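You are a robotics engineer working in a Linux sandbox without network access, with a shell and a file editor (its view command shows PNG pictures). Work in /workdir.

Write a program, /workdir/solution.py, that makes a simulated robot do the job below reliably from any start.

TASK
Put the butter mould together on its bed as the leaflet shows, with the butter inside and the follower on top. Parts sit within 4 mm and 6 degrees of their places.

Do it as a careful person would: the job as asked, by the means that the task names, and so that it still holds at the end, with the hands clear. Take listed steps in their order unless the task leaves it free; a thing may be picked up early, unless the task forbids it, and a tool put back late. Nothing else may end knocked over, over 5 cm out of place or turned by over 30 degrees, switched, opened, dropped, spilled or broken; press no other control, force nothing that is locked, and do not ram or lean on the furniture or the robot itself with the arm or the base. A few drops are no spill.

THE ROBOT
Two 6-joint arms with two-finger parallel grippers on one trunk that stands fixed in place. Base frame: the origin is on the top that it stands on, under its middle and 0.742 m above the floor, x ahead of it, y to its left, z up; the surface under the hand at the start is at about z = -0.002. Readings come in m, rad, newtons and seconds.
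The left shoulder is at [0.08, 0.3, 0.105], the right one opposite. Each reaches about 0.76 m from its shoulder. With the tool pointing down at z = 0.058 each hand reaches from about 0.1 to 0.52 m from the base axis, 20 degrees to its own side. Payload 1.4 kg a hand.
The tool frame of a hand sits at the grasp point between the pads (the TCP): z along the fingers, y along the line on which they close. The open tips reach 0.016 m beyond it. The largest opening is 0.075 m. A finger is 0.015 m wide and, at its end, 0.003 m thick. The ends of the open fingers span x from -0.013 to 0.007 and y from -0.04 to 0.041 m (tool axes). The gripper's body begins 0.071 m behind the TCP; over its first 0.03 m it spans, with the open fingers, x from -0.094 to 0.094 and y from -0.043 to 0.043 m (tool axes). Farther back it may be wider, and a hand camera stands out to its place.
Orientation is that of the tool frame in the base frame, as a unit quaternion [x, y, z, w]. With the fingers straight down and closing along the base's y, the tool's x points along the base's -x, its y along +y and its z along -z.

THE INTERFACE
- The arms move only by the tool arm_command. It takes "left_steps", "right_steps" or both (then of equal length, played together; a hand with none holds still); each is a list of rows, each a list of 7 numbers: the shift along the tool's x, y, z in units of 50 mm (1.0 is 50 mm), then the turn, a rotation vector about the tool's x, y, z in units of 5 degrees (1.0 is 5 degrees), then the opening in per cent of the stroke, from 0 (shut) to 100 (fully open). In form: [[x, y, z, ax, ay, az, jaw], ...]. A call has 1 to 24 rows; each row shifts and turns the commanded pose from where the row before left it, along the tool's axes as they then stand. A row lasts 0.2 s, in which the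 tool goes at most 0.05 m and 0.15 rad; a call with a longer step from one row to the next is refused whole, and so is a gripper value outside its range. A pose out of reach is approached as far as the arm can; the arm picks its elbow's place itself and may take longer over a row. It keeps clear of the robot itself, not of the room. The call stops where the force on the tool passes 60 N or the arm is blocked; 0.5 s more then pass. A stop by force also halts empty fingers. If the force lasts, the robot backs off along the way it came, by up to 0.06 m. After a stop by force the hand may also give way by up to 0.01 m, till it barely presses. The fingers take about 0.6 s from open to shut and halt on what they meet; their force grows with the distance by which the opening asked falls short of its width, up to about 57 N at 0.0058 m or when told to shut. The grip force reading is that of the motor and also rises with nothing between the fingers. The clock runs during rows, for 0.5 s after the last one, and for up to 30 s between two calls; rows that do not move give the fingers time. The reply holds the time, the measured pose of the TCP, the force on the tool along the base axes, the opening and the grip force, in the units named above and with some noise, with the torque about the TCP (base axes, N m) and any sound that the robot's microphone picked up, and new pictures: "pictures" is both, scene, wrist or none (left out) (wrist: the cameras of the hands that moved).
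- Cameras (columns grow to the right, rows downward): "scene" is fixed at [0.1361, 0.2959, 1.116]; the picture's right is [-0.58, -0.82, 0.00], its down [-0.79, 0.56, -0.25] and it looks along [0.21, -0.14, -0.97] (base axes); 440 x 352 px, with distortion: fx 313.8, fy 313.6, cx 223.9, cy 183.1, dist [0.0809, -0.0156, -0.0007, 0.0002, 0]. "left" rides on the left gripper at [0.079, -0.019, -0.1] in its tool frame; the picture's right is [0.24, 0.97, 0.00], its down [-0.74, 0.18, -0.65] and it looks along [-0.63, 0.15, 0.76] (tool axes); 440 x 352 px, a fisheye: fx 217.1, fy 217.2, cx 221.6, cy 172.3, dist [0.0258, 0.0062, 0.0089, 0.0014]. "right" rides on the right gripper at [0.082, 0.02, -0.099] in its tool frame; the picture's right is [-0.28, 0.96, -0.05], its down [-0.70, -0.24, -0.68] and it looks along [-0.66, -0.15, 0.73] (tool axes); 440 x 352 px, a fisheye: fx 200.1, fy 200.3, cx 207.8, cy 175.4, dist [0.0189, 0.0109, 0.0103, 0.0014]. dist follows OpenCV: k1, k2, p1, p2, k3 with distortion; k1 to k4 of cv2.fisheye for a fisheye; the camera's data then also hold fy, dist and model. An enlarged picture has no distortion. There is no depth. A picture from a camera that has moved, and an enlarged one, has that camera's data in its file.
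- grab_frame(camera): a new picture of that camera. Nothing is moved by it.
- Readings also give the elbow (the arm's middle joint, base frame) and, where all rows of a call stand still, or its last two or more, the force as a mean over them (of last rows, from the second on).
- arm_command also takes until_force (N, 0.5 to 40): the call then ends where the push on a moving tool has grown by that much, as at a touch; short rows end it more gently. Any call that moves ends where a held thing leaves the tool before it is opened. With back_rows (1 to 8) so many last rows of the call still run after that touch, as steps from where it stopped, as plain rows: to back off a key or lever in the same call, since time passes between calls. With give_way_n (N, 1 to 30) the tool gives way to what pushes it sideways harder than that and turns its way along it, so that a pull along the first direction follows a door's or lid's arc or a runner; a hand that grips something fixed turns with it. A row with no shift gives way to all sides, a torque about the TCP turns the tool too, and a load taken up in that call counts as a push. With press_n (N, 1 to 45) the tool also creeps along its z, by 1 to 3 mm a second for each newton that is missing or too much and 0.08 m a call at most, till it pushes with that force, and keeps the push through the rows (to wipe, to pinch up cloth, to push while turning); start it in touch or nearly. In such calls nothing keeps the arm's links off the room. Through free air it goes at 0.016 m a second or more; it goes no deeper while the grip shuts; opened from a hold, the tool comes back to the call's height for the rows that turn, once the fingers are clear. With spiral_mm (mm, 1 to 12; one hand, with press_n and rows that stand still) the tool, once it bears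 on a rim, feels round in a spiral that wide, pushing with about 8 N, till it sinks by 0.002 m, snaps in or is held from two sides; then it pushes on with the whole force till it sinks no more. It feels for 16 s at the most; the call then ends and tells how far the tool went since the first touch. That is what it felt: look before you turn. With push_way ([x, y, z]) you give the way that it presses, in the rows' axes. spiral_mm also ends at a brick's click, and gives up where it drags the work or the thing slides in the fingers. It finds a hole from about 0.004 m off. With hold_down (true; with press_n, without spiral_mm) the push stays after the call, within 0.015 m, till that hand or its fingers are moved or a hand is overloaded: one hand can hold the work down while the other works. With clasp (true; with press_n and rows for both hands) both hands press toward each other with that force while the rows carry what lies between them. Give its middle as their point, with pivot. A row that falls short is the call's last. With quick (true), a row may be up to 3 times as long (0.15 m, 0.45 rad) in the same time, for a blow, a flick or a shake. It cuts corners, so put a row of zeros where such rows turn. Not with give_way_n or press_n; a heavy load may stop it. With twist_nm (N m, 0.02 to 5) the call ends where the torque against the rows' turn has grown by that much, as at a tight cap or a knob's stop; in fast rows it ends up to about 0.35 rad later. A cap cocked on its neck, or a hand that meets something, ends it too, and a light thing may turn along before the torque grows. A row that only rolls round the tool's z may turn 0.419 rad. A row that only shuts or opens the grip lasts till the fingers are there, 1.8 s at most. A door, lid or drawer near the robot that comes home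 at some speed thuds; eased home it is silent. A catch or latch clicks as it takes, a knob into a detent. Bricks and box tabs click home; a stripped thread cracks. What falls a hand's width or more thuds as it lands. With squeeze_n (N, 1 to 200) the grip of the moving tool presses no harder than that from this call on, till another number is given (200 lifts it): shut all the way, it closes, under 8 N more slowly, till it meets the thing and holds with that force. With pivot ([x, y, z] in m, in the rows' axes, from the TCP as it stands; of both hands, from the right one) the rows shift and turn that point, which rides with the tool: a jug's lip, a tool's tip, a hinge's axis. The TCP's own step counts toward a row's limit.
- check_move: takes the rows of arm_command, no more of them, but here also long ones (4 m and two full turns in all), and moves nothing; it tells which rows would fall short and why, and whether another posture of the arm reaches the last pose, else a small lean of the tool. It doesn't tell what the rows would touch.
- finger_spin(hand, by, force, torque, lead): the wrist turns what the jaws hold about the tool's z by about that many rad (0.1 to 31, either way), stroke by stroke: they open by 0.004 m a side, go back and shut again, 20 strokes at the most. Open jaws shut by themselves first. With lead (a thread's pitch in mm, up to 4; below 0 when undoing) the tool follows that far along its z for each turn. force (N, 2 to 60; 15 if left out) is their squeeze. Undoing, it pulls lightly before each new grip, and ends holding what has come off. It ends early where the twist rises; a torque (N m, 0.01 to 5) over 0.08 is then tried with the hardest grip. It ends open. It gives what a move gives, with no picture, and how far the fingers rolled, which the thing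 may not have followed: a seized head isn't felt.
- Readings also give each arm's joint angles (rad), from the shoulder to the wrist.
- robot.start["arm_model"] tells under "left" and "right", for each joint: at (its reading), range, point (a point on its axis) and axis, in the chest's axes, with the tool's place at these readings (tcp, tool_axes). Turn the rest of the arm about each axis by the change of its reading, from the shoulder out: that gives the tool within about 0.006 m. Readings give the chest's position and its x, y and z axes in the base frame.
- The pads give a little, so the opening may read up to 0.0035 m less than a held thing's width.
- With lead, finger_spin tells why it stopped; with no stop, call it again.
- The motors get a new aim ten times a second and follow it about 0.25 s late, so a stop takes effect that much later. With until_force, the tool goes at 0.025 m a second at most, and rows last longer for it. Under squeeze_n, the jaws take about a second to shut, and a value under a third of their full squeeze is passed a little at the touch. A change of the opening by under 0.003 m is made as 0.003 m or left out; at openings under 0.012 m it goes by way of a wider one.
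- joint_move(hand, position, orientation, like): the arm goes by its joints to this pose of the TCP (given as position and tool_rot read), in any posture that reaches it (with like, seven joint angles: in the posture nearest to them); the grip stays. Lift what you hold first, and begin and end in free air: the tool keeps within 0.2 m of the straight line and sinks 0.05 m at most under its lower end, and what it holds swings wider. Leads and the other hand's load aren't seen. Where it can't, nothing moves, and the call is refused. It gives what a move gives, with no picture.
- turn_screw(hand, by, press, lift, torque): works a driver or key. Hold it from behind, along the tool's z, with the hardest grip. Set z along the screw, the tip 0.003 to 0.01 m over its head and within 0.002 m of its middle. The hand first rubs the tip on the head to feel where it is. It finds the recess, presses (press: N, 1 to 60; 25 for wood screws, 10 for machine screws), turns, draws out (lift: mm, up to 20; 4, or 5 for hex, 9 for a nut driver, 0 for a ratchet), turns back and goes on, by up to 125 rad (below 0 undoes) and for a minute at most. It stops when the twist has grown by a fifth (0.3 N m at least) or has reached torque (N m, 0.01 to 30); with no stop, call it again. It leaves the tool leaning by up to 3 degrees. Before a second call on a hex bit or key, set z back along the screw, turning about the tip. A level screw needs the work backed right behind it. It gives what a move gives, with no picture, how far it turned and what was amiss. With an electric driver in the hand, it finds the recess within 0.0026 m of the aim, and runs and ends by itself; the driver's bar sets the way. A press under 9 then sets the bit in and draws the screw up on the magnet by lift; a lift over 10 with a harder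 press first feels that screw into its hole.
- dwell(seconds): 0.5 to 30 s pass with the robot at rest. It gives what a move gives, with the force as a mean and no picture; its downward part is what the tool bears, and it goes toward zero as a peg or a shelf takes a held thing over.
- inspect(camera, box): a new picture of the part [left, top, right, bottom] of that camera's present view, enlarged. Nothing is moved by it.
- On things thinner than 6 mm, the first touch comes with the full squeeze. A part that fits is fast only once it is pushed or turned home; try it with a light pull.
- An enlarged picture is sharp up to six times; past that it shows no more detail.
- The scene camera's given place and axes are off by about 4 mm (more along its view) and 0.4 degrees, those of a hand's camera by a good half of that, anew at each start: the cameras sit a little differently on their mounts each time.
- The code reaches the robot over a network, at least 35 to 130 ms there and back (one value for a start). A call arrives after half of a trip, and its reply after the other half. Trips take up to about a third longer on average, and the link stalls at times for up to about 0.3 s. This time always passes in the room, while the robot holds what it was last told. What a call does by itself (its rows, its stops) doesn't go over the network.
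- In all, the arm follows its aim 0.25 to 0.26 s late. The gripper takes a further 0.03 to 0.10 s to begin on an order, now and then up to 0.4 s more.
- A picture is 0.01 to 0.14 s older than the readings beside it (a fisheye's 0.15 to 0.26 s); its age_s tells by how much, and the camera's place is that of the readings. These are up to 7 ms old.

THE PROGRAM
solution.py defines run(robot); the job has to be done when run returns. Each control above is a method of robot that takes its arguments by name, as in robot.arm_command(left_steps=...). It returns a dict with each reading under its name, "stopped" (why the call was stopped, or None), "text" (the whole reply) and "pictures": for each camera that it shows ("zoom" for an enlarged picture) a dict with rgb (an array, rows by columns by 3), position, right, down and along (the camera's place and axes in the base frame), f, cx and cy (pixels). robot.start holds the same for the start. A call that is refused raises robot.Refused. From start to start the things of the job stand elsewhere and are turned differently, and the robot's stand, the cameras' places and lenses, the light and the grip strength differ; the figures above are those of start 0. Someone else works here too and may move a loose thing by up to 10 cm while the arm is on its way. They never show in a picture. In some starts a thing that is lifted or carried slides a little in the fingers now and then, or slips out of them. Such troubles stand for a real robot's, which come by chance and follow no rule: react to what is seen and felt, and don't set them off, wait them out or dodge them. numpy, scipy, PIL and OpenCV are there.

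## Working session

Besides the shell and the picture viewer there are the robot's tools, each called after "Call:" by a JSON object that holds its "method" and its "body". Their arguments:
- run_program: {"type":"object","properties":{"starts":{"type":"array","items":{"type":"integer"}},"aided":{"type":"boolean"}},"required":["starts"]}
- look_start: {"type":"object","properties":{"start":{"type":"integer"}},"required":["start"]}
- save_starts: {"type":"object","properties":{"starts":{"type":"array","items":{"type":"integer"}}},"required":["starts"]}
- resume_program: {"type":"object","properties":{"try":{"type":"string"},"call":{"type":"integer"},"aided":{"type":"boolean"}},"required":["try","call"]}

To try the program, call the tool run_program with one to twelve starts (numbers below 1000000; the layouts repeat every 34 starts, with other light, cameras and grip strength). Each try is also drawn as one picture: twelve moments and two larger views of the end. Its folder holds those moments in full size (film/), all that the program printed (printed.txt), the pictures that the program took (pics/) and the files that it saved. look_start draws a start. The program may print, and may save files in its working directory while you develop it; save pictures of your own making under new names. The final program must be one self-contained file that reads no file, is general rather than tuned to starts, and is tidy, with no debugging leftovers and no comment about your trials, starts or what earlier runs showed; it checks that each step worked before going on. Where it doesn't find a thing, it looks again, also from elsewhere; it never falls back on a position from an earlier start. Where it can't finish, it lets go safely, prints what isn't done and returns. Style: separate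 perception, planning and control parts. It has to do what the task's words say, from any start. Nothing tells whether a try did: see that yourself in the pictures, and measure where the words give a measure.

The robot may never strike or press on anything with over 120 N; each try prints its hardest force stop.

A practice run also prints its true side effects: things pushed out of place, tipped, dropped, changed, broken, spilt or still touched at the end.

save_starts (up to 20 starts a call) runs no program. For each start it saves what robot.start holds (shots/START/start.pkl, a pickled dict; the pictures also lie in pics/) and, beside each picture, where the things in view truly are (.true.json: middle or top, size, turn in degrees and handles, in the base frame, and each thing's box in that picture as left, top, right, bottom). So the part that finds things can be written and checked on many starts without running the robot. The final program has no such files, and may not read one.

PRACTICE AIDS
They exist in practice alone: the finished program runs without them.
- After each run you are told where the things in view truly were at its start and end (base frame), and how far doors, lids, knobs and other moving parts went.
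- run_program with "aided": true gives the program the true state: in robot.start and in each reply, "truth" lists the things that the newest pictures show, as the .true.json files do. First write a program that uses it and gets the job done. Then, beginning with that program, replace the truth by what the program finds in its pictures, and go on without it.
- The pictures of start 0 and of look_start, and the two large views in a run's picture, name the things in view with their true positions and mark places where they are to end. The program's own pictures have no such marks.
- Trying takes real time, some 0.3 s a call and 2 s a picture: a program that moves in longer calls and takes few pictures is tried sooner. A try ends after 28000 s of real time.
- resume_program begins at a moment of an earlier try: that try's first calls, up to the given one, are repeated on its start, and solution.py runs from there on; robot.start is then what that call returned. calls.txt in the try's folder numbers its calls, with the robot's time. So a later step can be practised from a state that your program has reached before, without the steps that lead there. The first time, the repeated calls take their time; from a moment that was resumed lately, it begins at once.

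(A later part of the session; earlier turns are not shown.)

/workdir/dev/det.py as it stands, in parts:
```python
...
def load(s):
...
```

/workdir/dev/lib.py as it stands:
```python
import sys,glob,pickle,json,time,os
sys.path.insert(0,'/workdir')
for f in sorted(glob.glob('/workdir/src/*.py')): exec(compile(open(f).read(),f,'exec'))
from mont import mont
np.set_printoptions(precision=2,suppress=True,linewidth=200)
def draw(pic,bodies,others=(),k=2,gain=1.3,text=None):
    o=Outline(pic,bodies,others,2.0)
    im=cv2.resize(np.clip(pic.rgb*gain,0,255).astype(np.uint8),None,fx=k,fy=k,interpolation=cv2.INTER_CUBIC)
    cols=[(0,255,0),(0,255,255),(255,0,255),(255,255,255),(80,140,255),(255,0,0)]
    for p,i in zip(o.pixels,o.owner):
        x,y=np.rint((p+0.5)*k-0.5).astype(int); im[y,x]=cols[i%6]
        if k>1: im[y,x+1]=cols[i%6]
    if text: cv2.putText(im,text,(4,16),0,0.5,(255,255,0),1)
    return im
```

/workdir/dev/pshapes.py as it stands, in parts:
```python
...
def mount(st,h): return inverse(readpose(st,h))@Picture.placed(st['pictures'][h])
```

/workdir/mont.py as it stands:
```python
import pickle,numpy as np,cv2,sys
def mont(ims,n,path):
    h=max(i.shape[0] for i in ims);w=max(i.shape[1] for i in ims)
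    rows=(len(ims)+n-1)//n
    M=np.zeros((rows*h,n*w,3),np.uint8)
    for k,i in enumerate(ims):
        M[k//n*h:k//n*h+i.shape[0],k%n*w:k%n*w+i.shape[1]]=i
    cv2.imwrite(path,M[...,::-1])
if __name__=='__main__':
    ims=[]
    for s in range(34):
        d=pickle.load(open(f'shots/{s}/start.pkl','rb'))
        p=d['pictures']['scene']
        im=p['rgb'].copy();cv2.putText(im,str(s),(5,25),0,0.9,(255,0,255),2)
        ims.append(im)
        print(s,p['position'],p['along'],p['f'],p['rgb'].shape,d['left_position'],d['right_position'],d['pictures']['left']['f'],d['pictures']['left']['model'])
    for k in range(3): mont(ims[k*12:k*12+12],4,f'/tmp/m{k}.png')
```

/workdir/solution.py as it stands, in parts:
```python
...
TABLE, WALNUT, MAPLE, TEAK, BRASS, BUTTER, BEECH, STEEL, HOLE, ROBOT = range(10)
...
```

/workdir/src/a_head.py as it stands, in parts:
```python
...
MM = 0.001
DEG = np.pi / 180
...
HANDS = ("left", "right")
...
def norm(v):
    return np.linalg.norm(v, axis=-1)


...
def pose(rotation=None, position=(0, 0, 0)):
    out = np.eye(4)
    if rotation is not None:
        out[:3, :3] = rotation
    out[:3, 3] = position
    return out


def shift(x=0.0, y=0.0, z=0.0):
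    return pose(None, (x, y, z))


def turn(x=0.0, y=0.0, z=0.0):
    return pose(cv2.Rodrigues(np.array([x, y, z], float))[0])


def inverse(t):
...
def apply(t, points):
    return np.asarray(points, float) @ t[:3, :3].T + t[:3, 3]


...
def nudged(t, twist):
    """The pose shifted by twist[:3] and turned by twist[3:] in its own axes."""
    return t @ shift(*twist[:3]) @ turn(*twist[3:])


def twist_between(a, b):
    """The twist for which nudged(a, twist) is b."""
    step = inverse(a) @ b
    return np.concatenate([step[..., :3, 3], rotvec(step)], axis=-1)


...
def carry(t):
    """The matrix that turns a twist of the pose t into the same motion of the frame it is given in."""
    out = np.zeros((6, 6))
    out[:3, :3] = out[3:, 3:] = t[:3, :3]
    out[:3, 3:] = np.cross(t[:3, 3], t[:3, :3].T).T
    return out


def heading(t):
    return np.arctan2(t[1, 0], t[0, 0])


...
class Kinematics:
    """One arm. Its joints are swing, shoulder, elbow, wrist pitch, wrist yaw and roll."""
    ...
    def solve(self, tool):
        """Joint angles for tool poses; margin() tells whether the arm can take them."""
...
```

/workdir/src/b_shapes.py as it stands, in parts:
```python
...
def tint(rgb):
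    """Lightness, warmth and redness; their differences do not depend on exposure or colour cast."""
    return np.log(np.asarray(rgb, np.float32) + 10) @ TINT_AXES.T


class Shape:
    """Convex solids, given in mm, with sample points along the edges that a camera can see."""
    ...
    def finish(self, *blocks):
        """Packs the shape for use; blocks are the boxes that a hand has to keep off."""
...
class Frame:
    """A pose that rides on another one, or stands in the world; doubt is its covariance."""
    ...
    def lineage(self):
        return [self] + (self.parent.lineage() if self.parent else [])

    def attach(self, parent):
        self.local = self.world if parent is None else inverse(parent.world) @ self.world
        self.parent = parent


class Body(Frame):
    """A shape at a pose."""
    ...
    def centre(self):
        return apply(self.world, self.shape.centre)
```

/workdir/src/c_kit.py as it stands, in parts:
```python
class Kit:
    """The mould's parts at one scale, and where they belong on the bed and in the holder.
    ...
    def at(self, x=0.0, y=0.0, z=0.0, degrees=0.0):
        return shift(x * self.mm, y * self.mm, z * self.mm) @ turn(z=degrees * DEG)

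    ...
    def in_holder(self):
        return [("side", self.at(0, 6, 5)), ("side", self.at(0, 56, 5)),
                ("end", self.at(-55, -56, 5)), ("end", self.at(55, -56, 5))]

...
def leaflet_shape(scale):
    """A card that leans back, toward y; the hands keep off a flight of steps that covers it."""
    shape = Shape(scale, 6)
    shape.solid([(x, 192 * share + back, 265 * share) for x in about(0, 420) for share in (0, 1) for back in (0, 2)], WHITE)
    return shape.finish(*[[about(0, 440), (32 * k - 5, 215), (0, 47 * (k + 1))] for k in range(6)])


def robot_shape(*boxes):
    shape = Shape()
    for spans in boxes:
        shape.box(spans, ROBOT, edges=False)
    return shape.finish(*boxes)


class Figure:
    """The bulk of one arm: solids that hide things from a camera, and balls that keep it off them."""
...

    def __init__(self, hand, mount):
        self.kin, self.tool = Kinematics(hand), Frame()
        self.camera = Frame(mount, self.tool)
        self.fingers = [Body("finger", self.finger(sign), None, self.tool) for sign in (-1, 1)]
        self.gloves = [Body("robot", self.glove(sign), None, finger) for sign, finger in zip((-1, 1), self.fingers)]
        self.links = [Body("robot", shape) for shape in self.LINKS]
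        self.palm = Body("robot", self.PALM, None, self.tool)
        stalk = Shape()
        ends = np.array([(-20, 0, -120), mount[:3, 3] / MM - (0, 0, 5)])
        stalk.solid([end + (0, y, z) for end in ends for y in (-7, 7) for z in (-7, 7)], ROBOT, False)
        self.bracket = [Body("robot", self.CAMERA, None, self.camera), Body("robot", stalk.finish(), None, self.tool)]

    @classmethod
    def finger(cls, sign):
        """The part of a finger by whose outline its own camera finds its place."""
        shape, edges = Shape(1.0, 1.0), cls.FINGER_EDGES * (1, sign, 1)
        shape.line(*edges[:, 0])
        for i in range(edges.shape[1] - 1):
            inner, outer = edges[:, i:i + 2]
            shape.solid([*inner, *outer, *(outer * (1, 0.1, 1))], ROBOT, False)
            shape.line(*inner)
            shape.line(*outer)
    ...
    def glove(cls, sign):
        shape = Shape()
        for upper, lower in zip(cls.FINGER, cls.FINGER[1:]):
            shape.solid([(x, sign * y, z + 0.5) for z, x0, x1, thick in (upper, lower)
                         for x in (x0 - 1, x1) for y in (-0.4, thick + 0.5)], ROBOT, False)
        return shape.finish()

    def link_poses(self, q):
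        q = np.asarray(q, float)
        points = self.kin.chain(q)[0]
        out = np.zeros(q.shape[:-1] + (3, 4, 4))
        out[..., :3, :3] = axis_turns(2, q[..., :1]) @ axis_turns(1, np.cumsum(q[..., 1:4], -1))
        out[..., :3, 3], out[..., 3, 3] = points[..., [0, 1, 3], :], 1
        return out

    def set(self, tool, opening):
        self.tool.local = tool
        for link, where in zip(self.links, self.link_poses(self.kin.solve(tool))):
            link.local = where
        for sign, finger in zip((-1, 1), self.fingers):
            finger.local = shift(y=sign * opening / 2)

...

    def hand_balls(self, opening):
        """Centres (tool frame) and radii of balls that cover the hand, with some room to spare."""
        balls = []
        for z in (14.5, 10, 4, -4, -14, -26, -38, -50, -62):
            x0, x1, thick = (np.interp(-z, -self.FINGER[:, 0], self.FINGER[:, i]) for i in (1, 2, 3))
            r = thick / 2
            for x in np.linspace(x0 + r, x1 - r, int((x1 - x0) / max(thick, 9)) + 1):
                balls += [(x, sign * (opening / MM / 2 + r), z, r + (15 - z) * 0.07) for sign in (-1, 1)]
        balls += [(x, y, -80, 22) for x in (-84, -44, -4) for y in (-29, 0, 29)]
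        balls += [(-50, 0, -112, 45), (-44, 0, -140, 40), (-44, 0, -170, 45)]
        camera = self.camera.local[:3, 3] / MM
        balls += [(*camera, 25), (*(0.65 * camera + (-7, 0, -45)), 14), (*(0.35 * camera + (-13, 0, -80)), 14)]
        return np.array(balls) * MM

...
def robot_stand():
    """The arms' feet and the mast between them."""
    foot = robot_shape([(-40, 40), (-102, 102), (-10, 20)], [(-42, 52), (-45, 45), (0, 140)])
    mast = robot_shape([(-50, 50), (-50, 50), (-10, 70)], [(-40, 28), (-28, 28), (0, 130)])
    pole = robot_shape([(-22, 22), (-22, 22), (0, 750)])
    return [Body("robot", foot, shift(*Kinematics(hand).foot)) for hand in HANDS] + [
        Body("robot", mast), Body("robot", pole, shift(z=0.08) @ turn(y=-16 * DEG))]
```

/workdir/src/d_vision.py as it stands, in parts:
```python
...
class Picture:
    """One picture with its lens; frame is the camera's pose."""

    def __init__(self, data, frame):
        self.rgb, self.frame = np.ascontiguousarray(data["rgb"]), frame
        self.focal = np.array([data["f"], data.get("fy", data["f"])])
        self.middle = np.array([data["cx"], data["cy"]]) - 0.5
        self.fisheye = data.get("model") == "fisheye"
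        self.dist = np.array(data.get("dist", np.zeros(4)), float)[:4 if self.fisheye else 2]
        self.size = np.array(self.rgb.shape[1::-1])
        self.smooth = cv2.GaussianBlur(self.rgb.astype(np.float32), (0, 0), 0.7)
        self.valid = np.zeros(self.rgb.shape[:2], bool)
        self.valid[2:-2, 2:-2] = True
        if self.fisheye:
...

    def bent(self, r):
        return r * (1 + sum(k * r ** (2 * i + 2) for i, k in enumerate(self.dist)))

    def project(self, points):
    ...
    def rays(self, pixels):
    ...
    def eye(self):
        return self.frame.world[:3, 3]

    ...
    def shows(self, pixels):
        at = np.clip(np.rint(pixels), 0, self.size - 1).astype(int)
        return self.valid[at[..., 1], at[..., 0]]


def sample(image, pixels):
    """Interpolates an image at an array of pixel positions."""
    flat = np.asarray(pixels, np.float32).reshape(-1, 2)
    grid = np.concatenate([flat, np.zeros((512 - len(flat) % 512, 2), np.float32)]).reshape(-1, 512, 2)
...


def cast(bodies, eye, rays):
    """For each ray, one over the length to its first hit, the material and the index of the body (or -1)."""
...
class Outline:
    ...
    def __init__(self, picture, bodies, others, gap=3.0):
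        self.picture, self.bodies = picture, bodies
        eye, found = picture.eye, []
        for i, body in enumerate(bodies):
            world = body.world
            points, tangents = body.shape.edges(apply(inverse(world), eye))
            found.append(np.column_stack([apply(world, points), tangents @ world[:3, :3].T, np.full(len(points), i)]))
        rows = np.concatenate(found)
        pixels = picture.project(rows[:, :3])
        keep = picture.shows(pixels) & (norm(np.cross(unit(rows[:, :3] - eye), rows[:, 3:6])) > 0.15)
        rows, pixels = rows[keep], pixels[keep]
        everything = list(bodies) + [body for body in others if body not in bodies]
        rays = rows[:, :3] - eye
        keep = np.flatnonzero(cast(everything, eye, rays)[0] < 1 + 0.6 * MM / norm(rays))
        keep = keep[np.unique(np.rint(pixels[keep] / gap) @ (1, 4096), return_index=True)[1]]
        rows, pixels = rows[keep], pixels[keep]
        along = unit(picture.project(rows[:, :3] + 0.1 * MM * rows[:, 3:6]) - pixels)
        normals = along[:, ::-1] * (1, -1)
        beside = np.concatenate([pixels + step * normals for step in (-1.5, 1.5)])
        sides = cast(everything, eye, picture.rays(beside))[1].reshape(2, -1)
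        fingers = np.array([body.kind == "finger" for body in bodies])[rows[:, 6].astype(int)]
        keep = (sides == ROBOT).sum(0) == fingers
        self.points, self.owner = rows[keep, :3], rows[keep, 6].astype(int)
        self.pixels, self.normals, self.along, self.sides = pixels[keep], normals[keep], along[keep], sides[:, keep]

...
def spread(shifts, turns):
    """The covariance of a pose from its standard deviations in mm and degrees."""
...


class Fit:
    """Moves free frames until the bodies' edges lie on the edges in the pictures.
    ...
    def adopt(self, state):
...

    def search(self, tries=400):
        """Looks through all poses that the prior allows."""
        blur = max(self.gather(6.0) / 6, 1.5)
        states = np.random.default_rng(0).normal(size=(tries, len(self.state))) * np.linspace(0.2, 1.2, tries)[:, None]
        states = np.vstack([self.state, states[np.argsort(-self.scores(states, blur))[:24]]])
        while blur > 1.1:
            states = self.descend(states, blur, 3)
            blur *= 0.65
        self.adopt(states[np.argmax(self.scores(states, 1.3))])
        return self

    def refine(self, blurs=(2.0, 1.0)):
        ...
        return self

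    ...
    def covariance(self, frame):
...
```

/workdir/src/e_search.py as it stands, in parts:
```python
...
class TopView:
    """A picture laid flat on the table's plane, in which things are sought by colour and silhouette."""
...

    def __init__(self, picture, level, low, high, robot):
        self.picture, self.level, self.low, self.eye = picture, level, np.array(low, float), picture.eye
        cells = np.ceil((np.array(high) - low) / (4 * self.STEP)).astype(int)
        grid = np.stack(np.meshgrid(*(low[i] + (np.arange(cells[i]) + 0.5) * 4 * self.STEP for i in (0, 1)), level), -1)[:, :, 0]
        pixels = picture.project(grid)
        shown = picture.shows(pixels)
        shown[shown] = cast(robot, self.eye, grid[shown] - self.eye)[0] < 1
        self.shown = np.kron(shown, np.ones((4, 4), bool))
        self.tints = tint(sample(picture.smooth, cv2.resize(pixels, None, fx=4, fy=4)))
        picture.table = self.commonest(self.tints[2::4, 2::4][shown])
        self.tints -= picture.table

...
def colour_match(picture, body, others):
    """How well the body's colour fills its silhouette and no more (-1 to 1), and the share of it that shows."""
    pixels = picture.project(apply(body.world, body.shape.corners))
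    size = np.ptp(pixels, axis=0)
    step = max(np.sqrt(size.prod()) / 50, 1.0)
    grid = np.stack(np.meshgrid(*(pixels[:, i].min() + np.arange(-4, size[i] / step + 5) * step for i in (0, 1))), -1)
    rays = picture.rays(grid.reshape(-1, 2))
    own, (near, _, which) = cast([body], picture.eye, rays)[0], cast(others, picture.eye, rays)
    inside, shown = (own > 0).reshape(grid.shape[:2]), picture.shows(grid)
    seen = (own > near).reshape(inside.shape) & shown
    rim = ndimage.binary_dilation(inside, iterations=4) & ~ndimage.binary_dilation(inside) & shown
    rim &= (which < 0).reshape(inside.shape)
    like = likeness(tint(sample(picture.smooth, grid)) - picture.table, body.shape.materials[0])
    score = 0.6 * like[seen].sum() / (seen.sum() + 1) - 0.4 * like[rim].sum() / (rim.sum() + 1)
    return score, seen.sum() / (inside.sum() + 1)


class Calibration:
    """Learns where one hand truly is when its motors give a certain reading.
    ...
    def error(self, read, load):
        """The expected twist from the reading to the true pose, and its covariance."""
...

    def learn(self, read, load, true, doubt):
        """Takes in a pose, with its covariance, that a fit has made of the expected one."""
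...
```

```bash
cd /workdir && cat > dev/cal2.py <<'E'
exec(open('/workdir/dev/lib.py').read())
C=pickle.load(open('dev/cal.pkl','rb'))
for key in sorted({(c['run'],c['l']['cam']) for c in C}):
    D=[c for c in C if (c['run'],c['l']['cam'])==key and 'dist' in c['l']['pic'] and c['sup'][0]>.3]
    cal=Calibration(Kinematics(key[1]));E=[];S=[];X=[]
    for c in D:
        rd=c['l']['read'];true=c['T'] if norm((c['T']-rd)[:3,3])<.06 else c['T']@inverse(c['M'])
        m,P=cal.error(rd,0);e=twist_between(rd,true)-m;R=spread(.25,.08);K=P@np.linalg.inv(P+R)
        cal.learn(rd,0,nudged(rd,m+K@e),P-K@P);E.append((norm(e[:3])/MM,norm(e[3:])/DEG));d=np.diag(P);S.append((d[:3].sum()**.5/MM,d[3:].sum()**.5/DEG));X.append(e@np.linalg.solve(P+R,e))
    print(key,np.median(X));print(np.array(E).T[:,:16]);print(np.array(S).T[:,:16])
E
python dev/cal2.py
```

```text
('007_start20', 'left') 3.899117907923962
[[8.49 7.27 4.2  2.08 2.42 1.67 1.52 1.14 0.15 0.59 0.86 0.39 0.58 1.17 1.41 2.42]
 [1.75 1.53 1.23 0.33 0.22 0.31 0.37 0.05 0.35 0.19 0.22 0.12 0.44 0.32 0.27 0.76]]
[[29.96  5.99  3.96  2.84  2.15  2.3   1.96  1.85  1.75  1.69  1.48  1.5   2.38  2.09  1.78  1.87]
 [ 5.45  1.41  0.75  0.61  0.45  0.45  0.39  0.41  0.39  0.34  0.33  0.34  0.42  0.45  0.41  0.39]]
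('007_start20', 'right') 5.941361850912628
[[2.55 5.44 3.25 2.36 2.54 1.86 0.97 1.25 0.34 1.62 0.56 1.17 0.79 2.64 2.7  2.1 ]
 [2.05 1.08 0.74 0.17 0.49 0.85 0.14 0.3  0.17 0.32 0.65 0.28 0.12 0.66 0.32 0.43]]
[[27.11  5.64  3.57  2.01  3.14  2.38  1.67  1.76  2.    2.23  1.74  1.45  1.74  1.56  1.71  1.96]
 [ 5.31  1.28  0.68  0.5   0.57  0.53  0.39  0.42  0.47  0.48  0.39  0.35  0.42  0.38  0.42  0.45]]
('007_start54', 'left') 5.759509926576316
[[10.76  7.27  5.77  3.36  2.39  1.26  1.81  1.53  0.28  0.75  1.45  0.28  0.48  1.74  1.54  1.53]
 [ 2.17  2.45  0.99  0.43  0.34  0.34  0.33  0.27  0.49  0.22  0.26  0.17  0.57  0.44  0.56  0.59]]
[[29.9   5.97  3.99  2.84  2.15  2.38  1.94  1.87  1.73  1.73  1.48  1.54  2.39  2.08  1.77  1.88]
 [ 5.45  1.41  0.75  0.61  0.45  0.46  0.39  0.41  0.39  0.34  0.33  0.34  0.42  0.45  0.41  0.39]]
('007_start54', 'right') 5.7853662433238915
[[8.79 2.69 2.71 2.91 4.35 1.   0.98 1.58 1.23 1.65 0.91 1.22 1.47 1.64 1.32 1.76]
 [2.12 0.88 0.64 0.39 0.64 0.7  0.56 0.62 0.27 0.54 0.5  0.18 0.23 0.33 0.24 0.32]]
[[27.18  5.69  3.54  2.    3.2   2.37  1.71  1.78  2.01  2.22  1.74  1.45  1.74  1.57  1.71  1.96]
 [ 5.32  1.28  0.68  0.49  0.58  0.53  0.4   0.42  0.47  0.48  0.39  0.35  0.42  0.38  0.42  0.45]]
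```

```bash
cd /workdir && python - <<'E'
s=open('src/c_kit.py').read()
a=s.index('    def __init__(self, hand, mount):');b=s.index('    @classmethod\n    def finger')
s=s[:a]+'''    def __init__(self, hand, mount):
        self.kin, self.mount = Kinematics(hand), mount
        self.fingers = {sign: self.finger(sign) for sign in (-1, 1)}
        self.gloves = {sign: self.glove(sign) for sign in (-1, 1)}
        self.stalk = Shape()
        ends = np.array([(-20, 0, -120), mount[:3, 3] / MM - (0, 0, 5)])
        self.stalk.solid([end + (0, y, z) for end in ends for y in (-7, 7) for z in (-7, 7)], ROBOT, False)
        self.stalk.finish()

'''+s[b:]
a=s.index('    def set(self, tool, opening)');b=s.index('    def hand_balls')
s=s[:a]+s[b:]
s=s.replace("camera = self.camera.local[:3, 3] / MM","camera = self.mount[:3, 3] / MM")
s=s.replace('''    pole = robot_shape([(-22, 22), (-22, 22), (0, 750)])''','''    pole = robot_shape([(-22, 22), (-22, 22), (0, 750)])''')
open('src/c_kit.py','w').write(s)

s=open('src/d_vision.py').read()
s=s.replace('''frame is the camera's pose."""

    def __init__(self, data, frame):
        self.rgb, self.frame = np.ascontiguousarray(data["rgb"]), frame
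''','''frame is the camera's pose, robot lists the solids that may be in its way."""

    def __init__(self, data, frame, robot=()):
        self.rgb, self.frame, self.robot = np.ascontiguousarray(data["rgb"]), frame, list(robot)
        self.table = np.zeros(3)
''')
s=s.replace("if body not in bodies]\n","if body not in bodies] + picture.robot\n")
s=s.replace("        fingers = np.array(","        fingers = np.array(")
s=s.replace('''    def search(self, tries=400):''','''    def resume(self):
        """Goes on from where other fits have moved the frames to."""
        twists = np.concatenate([twist_between(first, frame.local) for first, frame in zip(self.first, self.frames)])
        self.adopt(np.linalg.lstsq(self.basis, twists, rcond=None)[0])
        return self

    def undo(self):
        self.adopt(0 * self.state)

    def search(self, tries=400):''')
open('src/d_vision.py','w').write(s)

s=open('src/e_search.py').read()
s=s.replace("low, high, robot):","low, high):").replace("cast(robot, self.eye","cast(picture.robot, self.eye").replace("cast(others, picture.eye, rays)","cast(others + picture.robot, picture.eye, rays)")
open('src/e_search.py','w').write(s)
E
cat > src/f_scene.py <<'E'


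class Stance(Frame):
    """The true tool pose of an arm at one reading, with the camera and the solids that ride on it."""

    def __init__(self, limb, read, opening):
        super().__init__()
        self.limb, self.read, self.opening, self.load = limb, read, opening, limb.load
        self.expect()
        figure = limb.figure
        self.camera = Frame(figure.mount, self)
        links = inverse(self.local) @ figure.link_poses(figure.kin.solve(self.local))
        self.solids = [Body("robot", shape, shift(y=sign * opening / 2), self) for sign, shape in figure.gloves.items()]
        self.solids += [Body("robot", shape, where, self) for shape, where in zip([figure.PALM, *figure.LINKS], [None, *links])]
        self.bracket = [Body("robot", figure.CAMERA, None, self.camera), Body("robot", figure.stalk, None, self)]

    def expect(self):
        error, self.doubt = self.limb.calibration.error(self.read, self.load)
        self.local = nudged(self.read, error)


class Limb:
    """What is known of one arm."""

    def __init__(self, hand, start):
        self.hand, self.held, self.load = hand, None, 0.0
        self.figure = Figure(hand, inverse(self.reading(start)) @ Picture.placed(start["pictures"][hand]))
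        self.kin, self.calibration = self.figure.kin, Calibration(self.figure.kin)
        self.update(start)

    def reading(self, reply):
        return pose(Rotation.from_quat(reply[self.hand + "_tool_rot"]).as_matrix(), reply[self.hand + "_position"])

    def update(self, reply):
        self.stance = Stance(self, self.reading(reply), reply[self.hand + "_grip_width"])
        if self.held:
            self.held.parent = self.stance

    @property
    def tool(self):
        return self.stance.local

    def reading_for(self, tool):
        """What the motors will read when the tool is truly at this pose."""
        read = tool
        for _ in range(3):
            read = tool @ inverse(nudged(np.eye(4), self.calibration.error(read, self.load)[0]))
        return read


class Cameras:
    """Takes pictures and gives each its place."""

    def __init__(self, robot, limbs):
        self.robot, self.limbs, self.stand = robot, limbs, robot_stand()
        self.fixed = Frame(Picture.placed(robot.start["pictures"]["scene"]))
        self.fixed.doubt = spread((3, 3, 6), 0.35)
        self.lenses = {name: Picture(data, None) for name, data in robot.start["pictures"].items()}

    def frame(self, name):
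        return self.fixed if name == "scene" else self.limbs[name].stance.camera

    def solids(self, name):
        return self.stand + [solid for limb in self.limbs.values()
                             for solid in limb.stance.solids + limb.stance.bracket * (limb.hand != name)]

    def lens(self, name):
        """A picture that serves to tell where things would show."""
        self.lenses[name].frame = self.frame(name)
        return self.lenses[name]

    def whole(self, name):
        return Picture(self.robot.grab_frame(camera=name)["pictures"][name], self.frame(name), self.solids(name))

    def part(self, name, low, high):
        size = self.lenses[name].size
        box = [int(v) for v in (*np.clip(low, 0, size - 30), *np.clip(high, 30, size))]
        return Picture(self.robot.inspect(camera=name, box=box)["pictures"]["zoom"], self.frame(name), self.solids(name))

    def close_up(self, name, points):
        pixels = self.lens(name).project(points)
        middle, half = (pixels.min(0) + pixels.max(0)) / 2, np.clip(np.ptp(pixels, axis=0) / 2 + 8, 32, 110)
        return self.part(name, middle - half, middle + half)

    def mosaic(self, name, points, zoom=3):
        """The whole view, enlarged, and pieced together from sharp parts where it shows the points."""
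        data = self.robot.grab_frame(camera=name)["pictures"][name]
        lens, rgb = self.lens(name), cv2.resize(data["rgb"], None, fx=zoom, fy=zoom, interpolation=cv2.INTER_CUBIC)
        pixels = lens.project(points)
        pixels = np.vstack([pixels[lens.shows(pixels)], lens.middle])
        low, high = np.maximum(pixels.min(0) - 8, 0), np.minimum(pixels.max(0) + 8, lens.size)
        counts = np.ceil((high - low) * zoom / lens.size).astype(int)
        for cell in np.ndindex(*counts):
            a, b = (np.rint(low + (high - low) * (np.array(cell) + k) / counts).astype(int) for k in (0, 1))
            if ((pixels >= a) & (pixels < b)).all(1).sum() < 4:
                continue
            tile = self.part(name, a - 3, b + 3)
            grid = np.stack(np.meshgrid(np.arange(a[0], b[0]), np.arange(a[1], b[1])), -1)
            source = cv2.resize(tile.project(lens.eye + lens.rays(grid)), None, fx=zoom, fy=zoom)
            blurred, sharp = rgb[a[1] * zoom:b[1] * zoom, a[0] * zoom:b[0] * zoom], sample(tile.rgb, source)
            good = tile.shows(source) & np.kron(lens.shows(grid), np.ones((zoom, zoom), bool))
            if good.any():
                blurred[good] = np.clip(sharp[good] * (blurred[good].mean(0) / (sharp[good].mean(0) + 0.01)), 0, 255)
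        larger = {key: data[key] * zoom for key in ("f", "fy", "cx", "cy") if key in data}
        return Picture(dict(data, rgb=rgb, **larger), self.frame(name), self.solids(name))

    def measure_mount(self, name):
        """Finds a hand camera's true place from where it sees its own fingers."""
        stance, figure = self.limbs[name].stance, self.limbs[name].figure
        fingers = [Body("finger", shape, shift(y=sign * stance.opening / 2), stance) for sign, shape in figure.fingers.items()]
        picture = self.close_up(name, np.concatenate([apply(finger.world, finger.shape.corners) for finger in fingers]))
        picture.robot = []
        fit = Fit([picture], fingers, [], {stance.camera: spread((1.5, 1.5, 3), 0.12)}).search().refine()
        if fit.support()[0] < 0.35:
            fit.undo()
        figure.mount = stance.camera.local


def level_doubt(body, shifts, turns):
    """The covariance of a body's pose from deviations of its middle along and about the world's axes."""
    into = carry(inverse(body.world) @ shift(*body.centre))
    return into @ spread(shifts, turns) @ into.T


def area(centre, radius, level):
    """A grid of points on and above a round patch of the table."""
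    steps = np.linspace(-radius, radius, 27)
    return np.array([(centre[0] + x, centre[1] + y, level + z)
                     for x in steps for y in steps for z in (0, 0.06) if np.hypot(x, y) <= radius])


class Scene:
    """Where everything is. The world frame is the base frame, pinned to the bolted-down bed."""

    WORK_MIDDLE, WORK_RADIUS = np.array([0.33, 0.0]), 0.62
    LOOSE = ("butter", "follower", "block", "bar", "bar", "pin", "pin")

    def __init__(self, cameras):
        self.cameras, self.level = cameras, -0.004
        self.kit, self.bed, self.holder, self.bodies = Kit(1.0), None, None, []

    def of_kind(self, kind):
        return [body for body in self.bodies if body.kind == kind]

    def top_view(self, picture, centre=WORK_MIDDLE, radius=WORK_RADIUS):
        return TopView(picture, self.level, np.maximum(centre[:2] - radius, (-0.12, -1)), centre[:2] + radius)

    def sight_bed(self, picture):
        """The pose, as seen in one picture, of a bed of standard size."""
        bed, best = self.kit.body("bed"), (0.3, None, None)
        for _, guess in self.top_view(picture).guesses([bed], self.kit.rests("bed"), [], 4):
            for degrees in (0, 180):
                bed.local = guess @ self.kit.at(degrees=degrees)
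                sight = np.append(apply(inverse(bed.local), picture.eye), (0, 0, 0)) * 0.045
                fit = Fit([picture], [bed], [], {bed: spread(6, (2, 2, 4)) + np.outer(sight, sight)})
                support, count = fit.search(1000).search().refine().support()
                if count > 150 and support > best[0]:
                    best = support, bed.local, fit.covariance(bed)
        return best

    def find_bed(self, pictures):
        """Finds the bed's place and the kit's size, and by the bed the cameras' true places."""
        sights = [(picture, *self.sight_bed(picture)) for picture in pictures]
        sights = sorted([sight for sight in sights if sight[2] is not None], key=lambda sight: -sight[1])
        if not sights:
            return False
        first = sights[0][2]
        sights = [sight for sight in sights if norm(twist_between(first, sight[2]) * (5, 5, 0, 5, 5, 5)) < 1]

        def placed(values):
            return shift(*values[:2], values[2] + 22 * MM * values[4]) @ turn(z=values[3])

        def scaled(picture, seen, scale):
            return pose(seen[:3, :3], picture.eye + scale * (seen[:3, 3] - picture.eye))

        def misfit(values):
            out = [(values[2] - self.level) / 0.005, (values[4] - 1) / 0.05]
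            for picture, _, seen, doubt in sights:
                mover = picture.frame.lineage()[-1]
                into = carry(inverse(seen) @ mover.world)
                root = np.linalg.cholesky(into @ mover.doubt @ into.T + 4 * doubt)
                out += list(np.linalg.solve(root, twist_between(placed(values), scaled(picture, seen, values[4]))))
            return out

        values = optimize.least_squares(misfit, [*first[:2, 3], self.level, heading(first), 1.0], loss="soft_l1", f_scale=2).x
        self.level, self.kit = values[2], Kit(values[4])
        self.bed = self.kit.body("bed", placed(values))
        self.bodies.append(self.bed)
        for picture, _, seen, _ in sights:
            self.register(picture, self.bed.local @ inverse(scaled(picture, seen, values[4])) @ picture.frame.lineage()[-1].local)
        return True

    def register(self, picture, guess=None):
        """Corrects a camera's place by the things whose places are known."""
        mover = picture.frame.lineage()[-1]
        if isinstance(mover, Stance):
            mover.expect()
        fit = Fit([picture], self.marks(), self.bodies, {mover: mover.doubt})
        if guess is None:
            fit.search(1500).search()
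        else:
            mover.local = guess
        support, count = fit.resume().refine().support()
        if support < 0.25 or count < 60:
            fit.undo()
            return False
        self.trust(fit, mover)
        return True

    def marks(self):
        return [body for body in self.bodies if body.kind != "leaflet" and not isinstance(body.parent, Stance)]

    @staticmethod
    def trust(fit, mover):
        mover.doubt = fit.covariance(mover)
        if isinstance(mover, Stance):
            mover.limb.calibration.learn(mover.read, mover.load, mover.local, mover.doubt)

    def find_holder(self, pictures):
        holder = self.kit.body("holder")
        boards = [self.kit.body(kind, where, holder) for kind, where in self.kit.in_holder()]
        if self.seek([holder] + boards, [self.top_view(picture, self.bed.centre, 0.55) for picture in pictures]):
            self.holder = holder
            for board in boards:
                board.attach(None)
                board.doubt = spread((2, 1.5, 1), (1, 0.5, 1))

    def find_leaflet(self, pictures):
        best, views = (40, None), [self.top_view(picture, self.bed.centre, 0.95) for picture in pictures]
        trial = Body("leaflet", leaflet_shape(1.0))
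        guesses = [guess for view in views for guess in view.guesses([trial], [np.eye(4)], self.bodies, 3)]
        small = [picture.reduced(4) for picture in pictures]
        for (_, guess), scale in itertools.product(sorted(guesses, key=lambda g: -g[0])[:6], (0.94, 1.0, 1.06)):
            leaflet = Body("leaflet", leaflet_shape(scale), guess)
            fit = Fit(small, [leaflet], self.bodies, {leaflet: level_doubt(leaflet, (40, 40, 2), (1, 0, 8))})
            support, count = fit.search(1000).search().refine().support()
            if (support - 0.2) * count > best[0] and self.colour(leaflet, pictures) > 0.1:
                best = (support - 0.2) * count, leaflet
        self.bodies += [best[1]] if best[1] else []

    def colour(self, body, pictures, riders=()):
        others = [other for other in self.bodies + list(riders) if other is not body]
        scores, shares = np.array([colour_match(picture, body, others) for picture in pictures]).T
        return scores @ shares / (shares.sum() + 0.1)

    def seek(self, group, views, rests=None):
        """Finds group[0], on which the others ride, anywhere in the views, and adds them to the scene."""
        body, best, tried = group[0], (0.0, None, None), []
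        rests, pictures = rests or self.kit.rests(body.kind), [view.picture for view in views]
        guesses = [(*guess, view.picture) for view in views for guess in view.guesses(group, rests, self.bodies, 8)]
        for score, guess, picture in sorted(guesses, key=lambda g: -g[0])[:20]:
            body.local = guess
            tilt = 4 if body.kind in ("butter", "follower", "pin") else 1
            loose = level_doubt(body, (5, 5, tilt), (tilt, tilt, 7))
            fit = Fit(pictures, group, self.bodies, {body: loose, **{p.frame: spread(0.7, 0.04) for p in pictures}})
            if score < 0.3 or Fit([picture], group, self.bodies, {body: loose}).search().refine().support()[0] < 0.25:
                continue
            if any(norm(twist_between(old, body.local) * (1, 1, 1, 0.05, 0.05, 0.05)) < 0.003 for old in tried):
                continue
            tried.append(body.local)
            Fit(pictures, group, self.bodies, {body: loose}).search()
            support, count = fit.resume().refine().support()
            colour = self.colour(body, pictures, group)
            worth = min(support - 0.27, 2 * (colour - 0.35))
            worth = worth if worth < 0 else (support + colour - 0.62) * count ** 0.25
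            debug("seek", body.kind, score, support, count, colour, worth, body.centre)
            if worth > best[0]:
                best = worth, body.local, fit.covariance(body)
            fit.undo()
        if best[1] is None:
            return False
        body.local, body.doubt = best[1], 4 * best[2]
        self.bodies += group
        return True

    def missing(self):
        found = [body.kind for body in self.bodies]
        wanted = ("bed", "holder", "leaflet") + self.LOOSE
        return [kind for i, kind in enumerate(wanted) if wanted[:i + 1].count(kind) > found.count(kind)]

    def survey(self, pictures):
        """Looks in the pictures for all that has not been found yet."""
        if not self.bed and not self.find_bed(pictures):
            return
        placed = [picture for picture in pictures if self.register(picture)]
        if not self.holder:
            self.find_holder(placed)
        placed = [picture for picture in pictures if picture in placed or self.register(picture)]
        if "leaflet" in self.missing():
            self.find_leaflet(placed)
        views = [self.top_view(picture, self.bed.centre, 0.55) for picture in placed]
        for kind in self.missing():
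            if kind in self.LOOSE:
                self.seek([self.kit.body(kind)], views, self.kit.rests(kind)[:1] if kind == "bar" else None)
E
python - <<'E'
s=open('/workdir/src/d_vision.py').read()
s=s.replace('''    def bent(self, r):''','''    def reduced(self, times):
        rgb = cv2.resize(self.rgb, None, fx=1 / times, fy=1 / times, interpolation=cv2.INTER_AREA)
        (f, fy), (cx, cy) = self.focal / times, (self.middle + 0.5) / times
        lens = dict(f=f, fy=fy, cx=cx, cy=cy, dist=self.dist, model="fisheye" if self.fisheye else None)
        return Picture(dict(lens, rgb=rgb), self.frame, self.robot)

    def bent(self, r):''')
open('/workdir/src/d_vision.py','w').write(s)
E
cat >> dev/lib.py <<'E'
VERB=[]
def debug(tag,*a):
    if tag in VERB: print(tag,*[np.round(x,3) if isinstance(x,(float,np.floating,np.ndarray)) else x for x in a])
E
cat > dev/det.py <<'E'
exec(open('/workdir/dev/lib.py').read())
class Fake: pass
def load(s):
    log,st,fing=pickle.load(open(f'/workdir/runs/010_start{s}/log.pkl','rb'));V=[]
    r=Fake();r.start=st;limbs={h:Limb(h,st) for h in HANDS};cams=Cameras(r,limbs)
    for f in fing:
        limbs[f['cam']].stance=Stance(limbs[f['cam']],f['read'],.075);r.inspect=lambda **k:{'pictures':{'zoom':f['pic']}};cams.measure_mount(f['cam'])
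    for l in log:
        for h in HANDS: limbs[h].stance=Stance(limbs[h],l['reads'][h],.075)
        V.append(Picture(dict(l['pic'],rgb=cv2.imdecode(l['pic']['rgb'],1)),cams.frame(l['cam']),cams.solids(l['cam'])))
    truth={}
    for T in [st.get('truth')]+[l['pic']['truth'] for l in log]:
        for t in T or []: truth[t['name'],tuple(t['centre'])]=t
    return Scene(cams),V,list(truth.values())
NAMES={'long mould side':'side','short mould end':'end','tie bar':'bar','brass pin':'pin','butter pat':'butter','knobbed follower':'follower','pin holder':'block','board holder':'holder','butter mould leaflet':'leaflet'}
if __name__=='__main__':
  ims=[];VERB+=os.environ.get('V','').split()
  for s in map(int,sys.argv[2:]):
    S,V,truth=load(s);t=time.time();S.survey(V[:3]);m=S.missing()
    if m: S.survey(V)
    print(s,'%.0fs'%(time.time()-t),m,S.missing(),'scale %.3f'%S.kit.scale,[round(t['size'][0]/.21,3) for t in truth if t['name']=='long mould side'][:1],'lev %.1f'%(S.level/MM),end=' ')
    for t in truth:
        B=S.of_kind(NAMES.get(t['name']))
        if B and B[0].kind not in('side','end'): print(B[0].kind[:3],'%.0f'%min(norm(b.centre-t['centre'])/MM for b in B),end=' ')
    print();p=V[int(sys.argv[1])]
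    ims.append(cv2.resize(draw(p,S.bodies,[],1),None,fx=.7,fy=.7,interpolation=cv2.INTER_AREA))
  mont(ims,2,'/tmp/a.png')
E
(python dev/det.py 0 104 107 110 112 115 121 & python dev/det.py 0 126 129 131 132 133 134; wait) 2>&1 | tail -30
```

```text
126 28s ['holder', 'follower', 'pin', 'pin'] ['holder', 'follower', 'pin', 'pin'] scale 0.936 [0.933] lev -4.5 bar 6 bar 5 but 311 blo 5 lea 13 
129 25s ['pin', 'pin'] ['pin', 'pin'] scale 1.073 [1.071] lev -2.5 bar 5 bar 4 but 6 fol 5 hol 6 blo 4 
131 21s ['pin', 'pin'] ['pin', 'pin'] scale 0.927 [0.929] lev -4.3 bar 8 bar 9 but 9 fol 9 hol 9 blo 9 lea 21 
132 33s ['leaflet', 'pin', 'pin'] ['leaflet', 'pin', 'pin'] scale 1.053 [1.052] lev -3.9 bar 2 bar 4 but 5 fol 3 hol 4 blo 3 
133 38s ['leaflet', 'pin', 'pin'] ['leaflet', 'pin', 'pin'] scale 0.972 [0.971] lev -1.8 bar 6 bar 6 but 7 fol 7 hol 6 blo 6 
134 24s ['pin', 'pin'] ['pin', 'pin'] scale 1.041 [] lev -4.5 
104 31s ['pin'] [] scale 1.070 [1.071] lev -3.3 bar 2 pin 2 bar 3 pin 252 but 4 fol 2 hol 3 blo 2 lea 750 
107 27s ['bar'] [] scale 1.010 [1.019] lev -4.3 bar 8 pin 192 bar 8 pin 9 but 8 fol 8 lea 12 blo 8 hol 7 
110 29s ['pin', 'pin'] ['pin', 'pin'] scale 0.942 [0.938] lev -8.4 bar 5 bar 6 but 10 fol 10 hol 8 lea 14 blo 6 
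112 28s ['pin', 'pin'] ['pin', 'pin'] scale 1.066 [1.071] lev -3.9 bar 8 bar 6 but 9 fol 8 blo 6 hol 8 
115 34s ['leaflet', 'pin'] ['leaflet', 'pin'] scale 1.030 [1.033] lev -1.4 bar 5 pin 4 bar 6 pin 85 but 4 fol 5 hol 5 blo 5 
121 32s ['leaflet', 'bar', 'pin', 'pin'] ['leaflet', 'pin', 'pin'] scale 0.925 [0.924] lev -4.7 bar 5 bar 3 but 410 fol 269 hol 5 blo 5 
```

```bash
cd /workdir && export OMP_NUM_THREADS=1 OPENBLAS_NUM_THREADS=1 && cat > dev/stat.py <<'E'
exec(open('/workdir/dev/det.py').read().split("if __name__")[0])
out=[];ims=[]
for s in map(int,sys.argv[2:]):
    S,V,truth=load(s);S.find_bed(V);S.find_holder(V)
    if not truth: continue
    hs=[t for t in truth if t['name']=='long mould side']
    off=np.mean([b.centre for b in S.of_kind('side')],0)-np.mean([t['centre'] for t in hs],0) if S.holder else np.zeros(3)
    views=[S.top_view(p,S.bed.centre,.55) for p in V]
    for t in truth:
        k=NAMES.get(t['name'])
        if k not in('pin','bar','butter','follower'): continue
        b=S.kit.body(k);best=(-1,)
        for a in range(0,360,90):
            b.local=turn(z=(t['yaw']+a)*DEG)@S.kit.rests(k)[0];b.local=shift(*(t['centre']+off-b.centre))@b.local
            f=Fit(V,[b],S.bodies,{b:level_doubt(b,3,3)}).search().refine()
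            if f.support()[0]>best[0]: best=(*f.support(),b.local)
        b.local=best[2];S.bodies.append(b);b.sup=best[:2]
        if k=='pin':
            for p in V[:2]:
                u=np.int32(p.project(b.centre)*3);im=np.pad(draw(p,[b],S.bodies,3),((90,90),(90,90),(0,0)));u=np.clip(u,0,[3900,3100]);ims.append(im[u[1]:u[1]+180,u[0]:u[0]+180].copy())
    for b in S.bodies:
        for p in V:
            u=p.project(apply(b.world,b.shape.corners));g=np.random.default_rng(0).uniform(u.min(0),u.max(0),(3000,2));g=g[p.shows(g)]
            g=g[cast([b]+[x for x in S.bodies if x is not b]+p.robot,p.eye,p.rays(g))[2]==0]
            if len(g)>200: out.append((s,b.kind,tint(sample(p.smooth,g))[:200]-p.table,getattr(b,'sup',(0,0))))
pickle.dump(out,open(f'/tmp/stat{sys.argv[1]}.pkl','wb'));mont(ims,10,f'/tmp/p{sys.argv[1]}.png')
E
(python dev/stat.py 0 104 107 110 112 115 121 & python dev/stat.py 1 126 129 131 132 133 134; wait) 2>&1 | tail; python - <<'E'
import pickle,numpy as np
np.set_printoptions(precision=2,suppress=True,linewidth=200)
o=pickle.load(open('/tmp/stat0.pkl','rb'))+pickle.load(open('/tmp/stat1.pkl','rb'))
for k in 'bed holder side end bar pin butter follower'.split():
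    A=np.concatenate([x[2] for x in o if x[1]==k]);M=np.array([np.median(x[2],0) for x in o if x[1]==k]);su=np.array([x[3][0] for x in o if x[1]==k])
    print(k,A.mean(0),A.std(0),'corr',np.corrcoef(A.T)[[0,0,1],[1,2,2]],'range',M.min(0),M.max(0),'sup',np.percentile(su,[0,20,50,100]))
E
```

```text
bed [-0.51  0.39  0.06] [0.3  0.19 0.08] corr [-0.22 -0.28 -0.39] range [-0.65  0.14 -0.1 ] [-0.23  0.73  0.15] sup [0. 0. 0. 0.]
holder [-0.71  0.71  0.04] [0.31 0.27 0.15] corr [-0.26 -0.43 -0.31] range [-0.89  0.05 -0.15] [-0.1   1.09  0.23] sup [0. 0. 0. 0.]
side [-0.25  0.56 -0.1 ] [0.41 0.25 0.14] corr [-0.6  -0.01 -0.63] range [-0.89  0.26 -0.38] [0.18 1.06 0.13] sup [0. 0. 0. 0.]
end [-0.18  0.59 -0.1 ] [0.35 0.19 0.11] corr [-0.62 -0.13 -0.41] range [-0.69  0.28 -0.33] [0.3  0.91 0.12] sup [0. 0. 0. 0.]
bar [-0.45  0.58  0.02] [0.37 0.31 0.12] corr [-0.2  -0.5  -0.39] range [-0.93 -0.01 -0.22] [0.03 1.3  0.16] sup [0.34 0.39 0.49 0.74]
pin [-0.38  0.56 -0.19] [0.39 0.43 0.18] corr [-0.24 -0.22 -0.83] range [-0.83 -0.13 -0.43] [0.23 1.15 0.01] sup [0.11 0.2  0.22 0.46]
butter [ 0.31  0.35 -0.24] [0.26 0.22 0.11] corr [-0.43  0.   -0.83] range [-0.05  0.05 -0.51] [ 0.64  0.61 -0.  ] sup [0.13 0.5  0.66 0.73]
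follower [-0.03  0.43 -0.07] [0.35 0.19 0.08] corr [-0.48 -0.04 -0.37] range [-0.39 -0.02 -0.24] [0.29 0.55 0.03] sup [0.25 0.29 0.43 0.59]
```

View /tmp/p0.png

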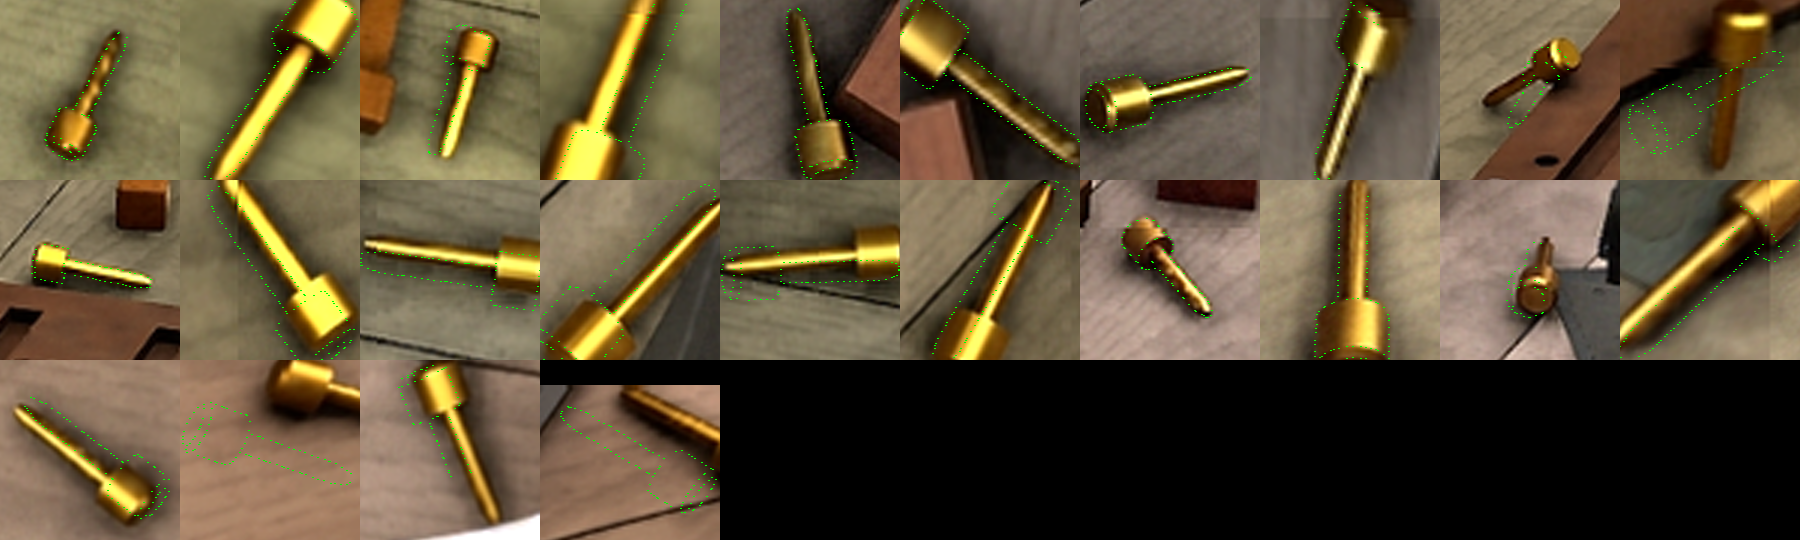

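```bash
cd /workdir && ls runs/010_start110/pics | head -8; cat > /tmp/t.py <<'E'
exec(open('/workdir/dev/lib.py').read())
def ld(f):
    d=json.load(open(f[:-4]+'.json'));d=d.get('camera',d) if isinstance(d.get('camera'),dict) else d
    d['rgb']=cv2.imread(f)[...,::-1];return d
fs=sorted(glob.glob('runs/010_start110/pics/*.png'))
print(json.load(open(fs[-1][:-4]+'.json')))
for f in fs:
    d=ld(f);p=Picture(d,Frame(Picture.placed(d)))
    if 'zoom' not in f: W=p;print();print(f[-14:],end=' ');continue
    g=np.stack(np.meshgrid(np.arange(440),np.arange(352)),-1);u=W.project(p.eye+p.rays([220,200]));u=np.clip(u.astype(int),32,[408,320])
    g=g[u[1]-32:u[1]+32,u[0]-32:u[0]+32];tw=twist_between(W.frame.local,p.frame.local);p.frame=W.frame
    a=sample(cv2.GaussianBlur(p.smooth,(0,0),1),p.project(W.eye+W.rays(g))).mean(2);b=sample(W.smooth,g).mean(2)
    try:
        c,M=cv2.findTransformECC(a,b,np.eye(2,3,dtype=np.float32),cv2.MOTION_TRANSLATION);print(u,M[:,2].round(1),'%.2f'%(norm(tw[3:])/DEG),end=';')
    except: pass
E
python /tmp/t.py
```

```text
000_left.json
000_left.png
000_right.json
000_right.png
000_scene.json
000_scene.png
006_scene.json
006_scene.png
{'position': [0.1745, -0.0828, 0.488], 'right': [0.7963, 0.317, 0.5152], 'down': [0.3444, -0.9378, 0.0447], 'along': [0.4973, 0.1418, -0.8559], 'f': 316.5, 'cx': 194.0, 'cy': 206.5, 'age_s': 0.206}

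s/000_left.png 
/000_right.png 
/000_scene.png 
/006_scene.png [152 163] [ 0. -0.] 0.00;[152 250] [0.1 0.2] 0.00;[253 163] [ 0.1 -0. ] 0.00;[253 250] [ 0.5 -0.3] 0.00;[353 163] [-0.   0.1] 0.00;[354 250] [-0.1  0. ] 0.00;
/013_right.png [ 39 168] [ 0.6 -0.1] 0.00;[146  35] [0.  0.1] 0.00;[153 169] [-0.   0.2] 0.00;[144 304] [0. 0.] 0.00;[274  35] [-0.4 -0.3] 0.00;[268 169] [-0.1 -0. ] 0.00;[276 304] [0.1 0.2] 0.00;
s/023_left.png [229  33] [-0.3  0.1] 0.00;[228 150] [-0.  -0.3] 0.00;[229 272] [0. 0.] 0.00;[374  32] [-1.5  1.7] 0.00;[388 143] [ 0.  -0.1] 0.00;[374 320] [-8.1 -9.6] 0.00;
s/032_left.png [147  35] [-0.   0.2] 0.00;[153 168] [-0.4  0.2] 0.00;[145 302] [0.1 0. ] 0.00;[280  36] [-0.2 -0.3] 0.00;[273 168] [-0.1  0.2] 0.00;[281 302] [ 0.  -0.1] 0.00;[372  32] [1.1 2.5] 0.00;[393 166] [0.  0.1] 0.00;[377 320] [-11.8  -6.3] 0.00;[220 168] [-0.4 -0.3] 0.00;[231 204] [4.7 8.6] 138.99;
```

```bash
cd /workdir && cat > /tmp/t.py <<'E'
exec(open('/workdir/dev/lib.py').read())
fs=sorted(glob.glob('runs/010_start110/pics/0*_zoom.png'));ims=[]
for f in fs[6:10]+fs[-5:-1]:
    d=json.load(open(f[:-4]+'.json'));im=cv2.imread(f)[...,::-1].copy();cv2.putText(im,f"{f[-12:-9]} {d['f']} {d['cx']} {d['cy']}",(5,20),0,.6,(255,255,0),2);ims.append(cv2.resize(im,None,fx=.8,fy=.8))
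mont(ims,4,'/tmp/a.png')
E
python /tmp/t.py
```

```text
(no output)
```

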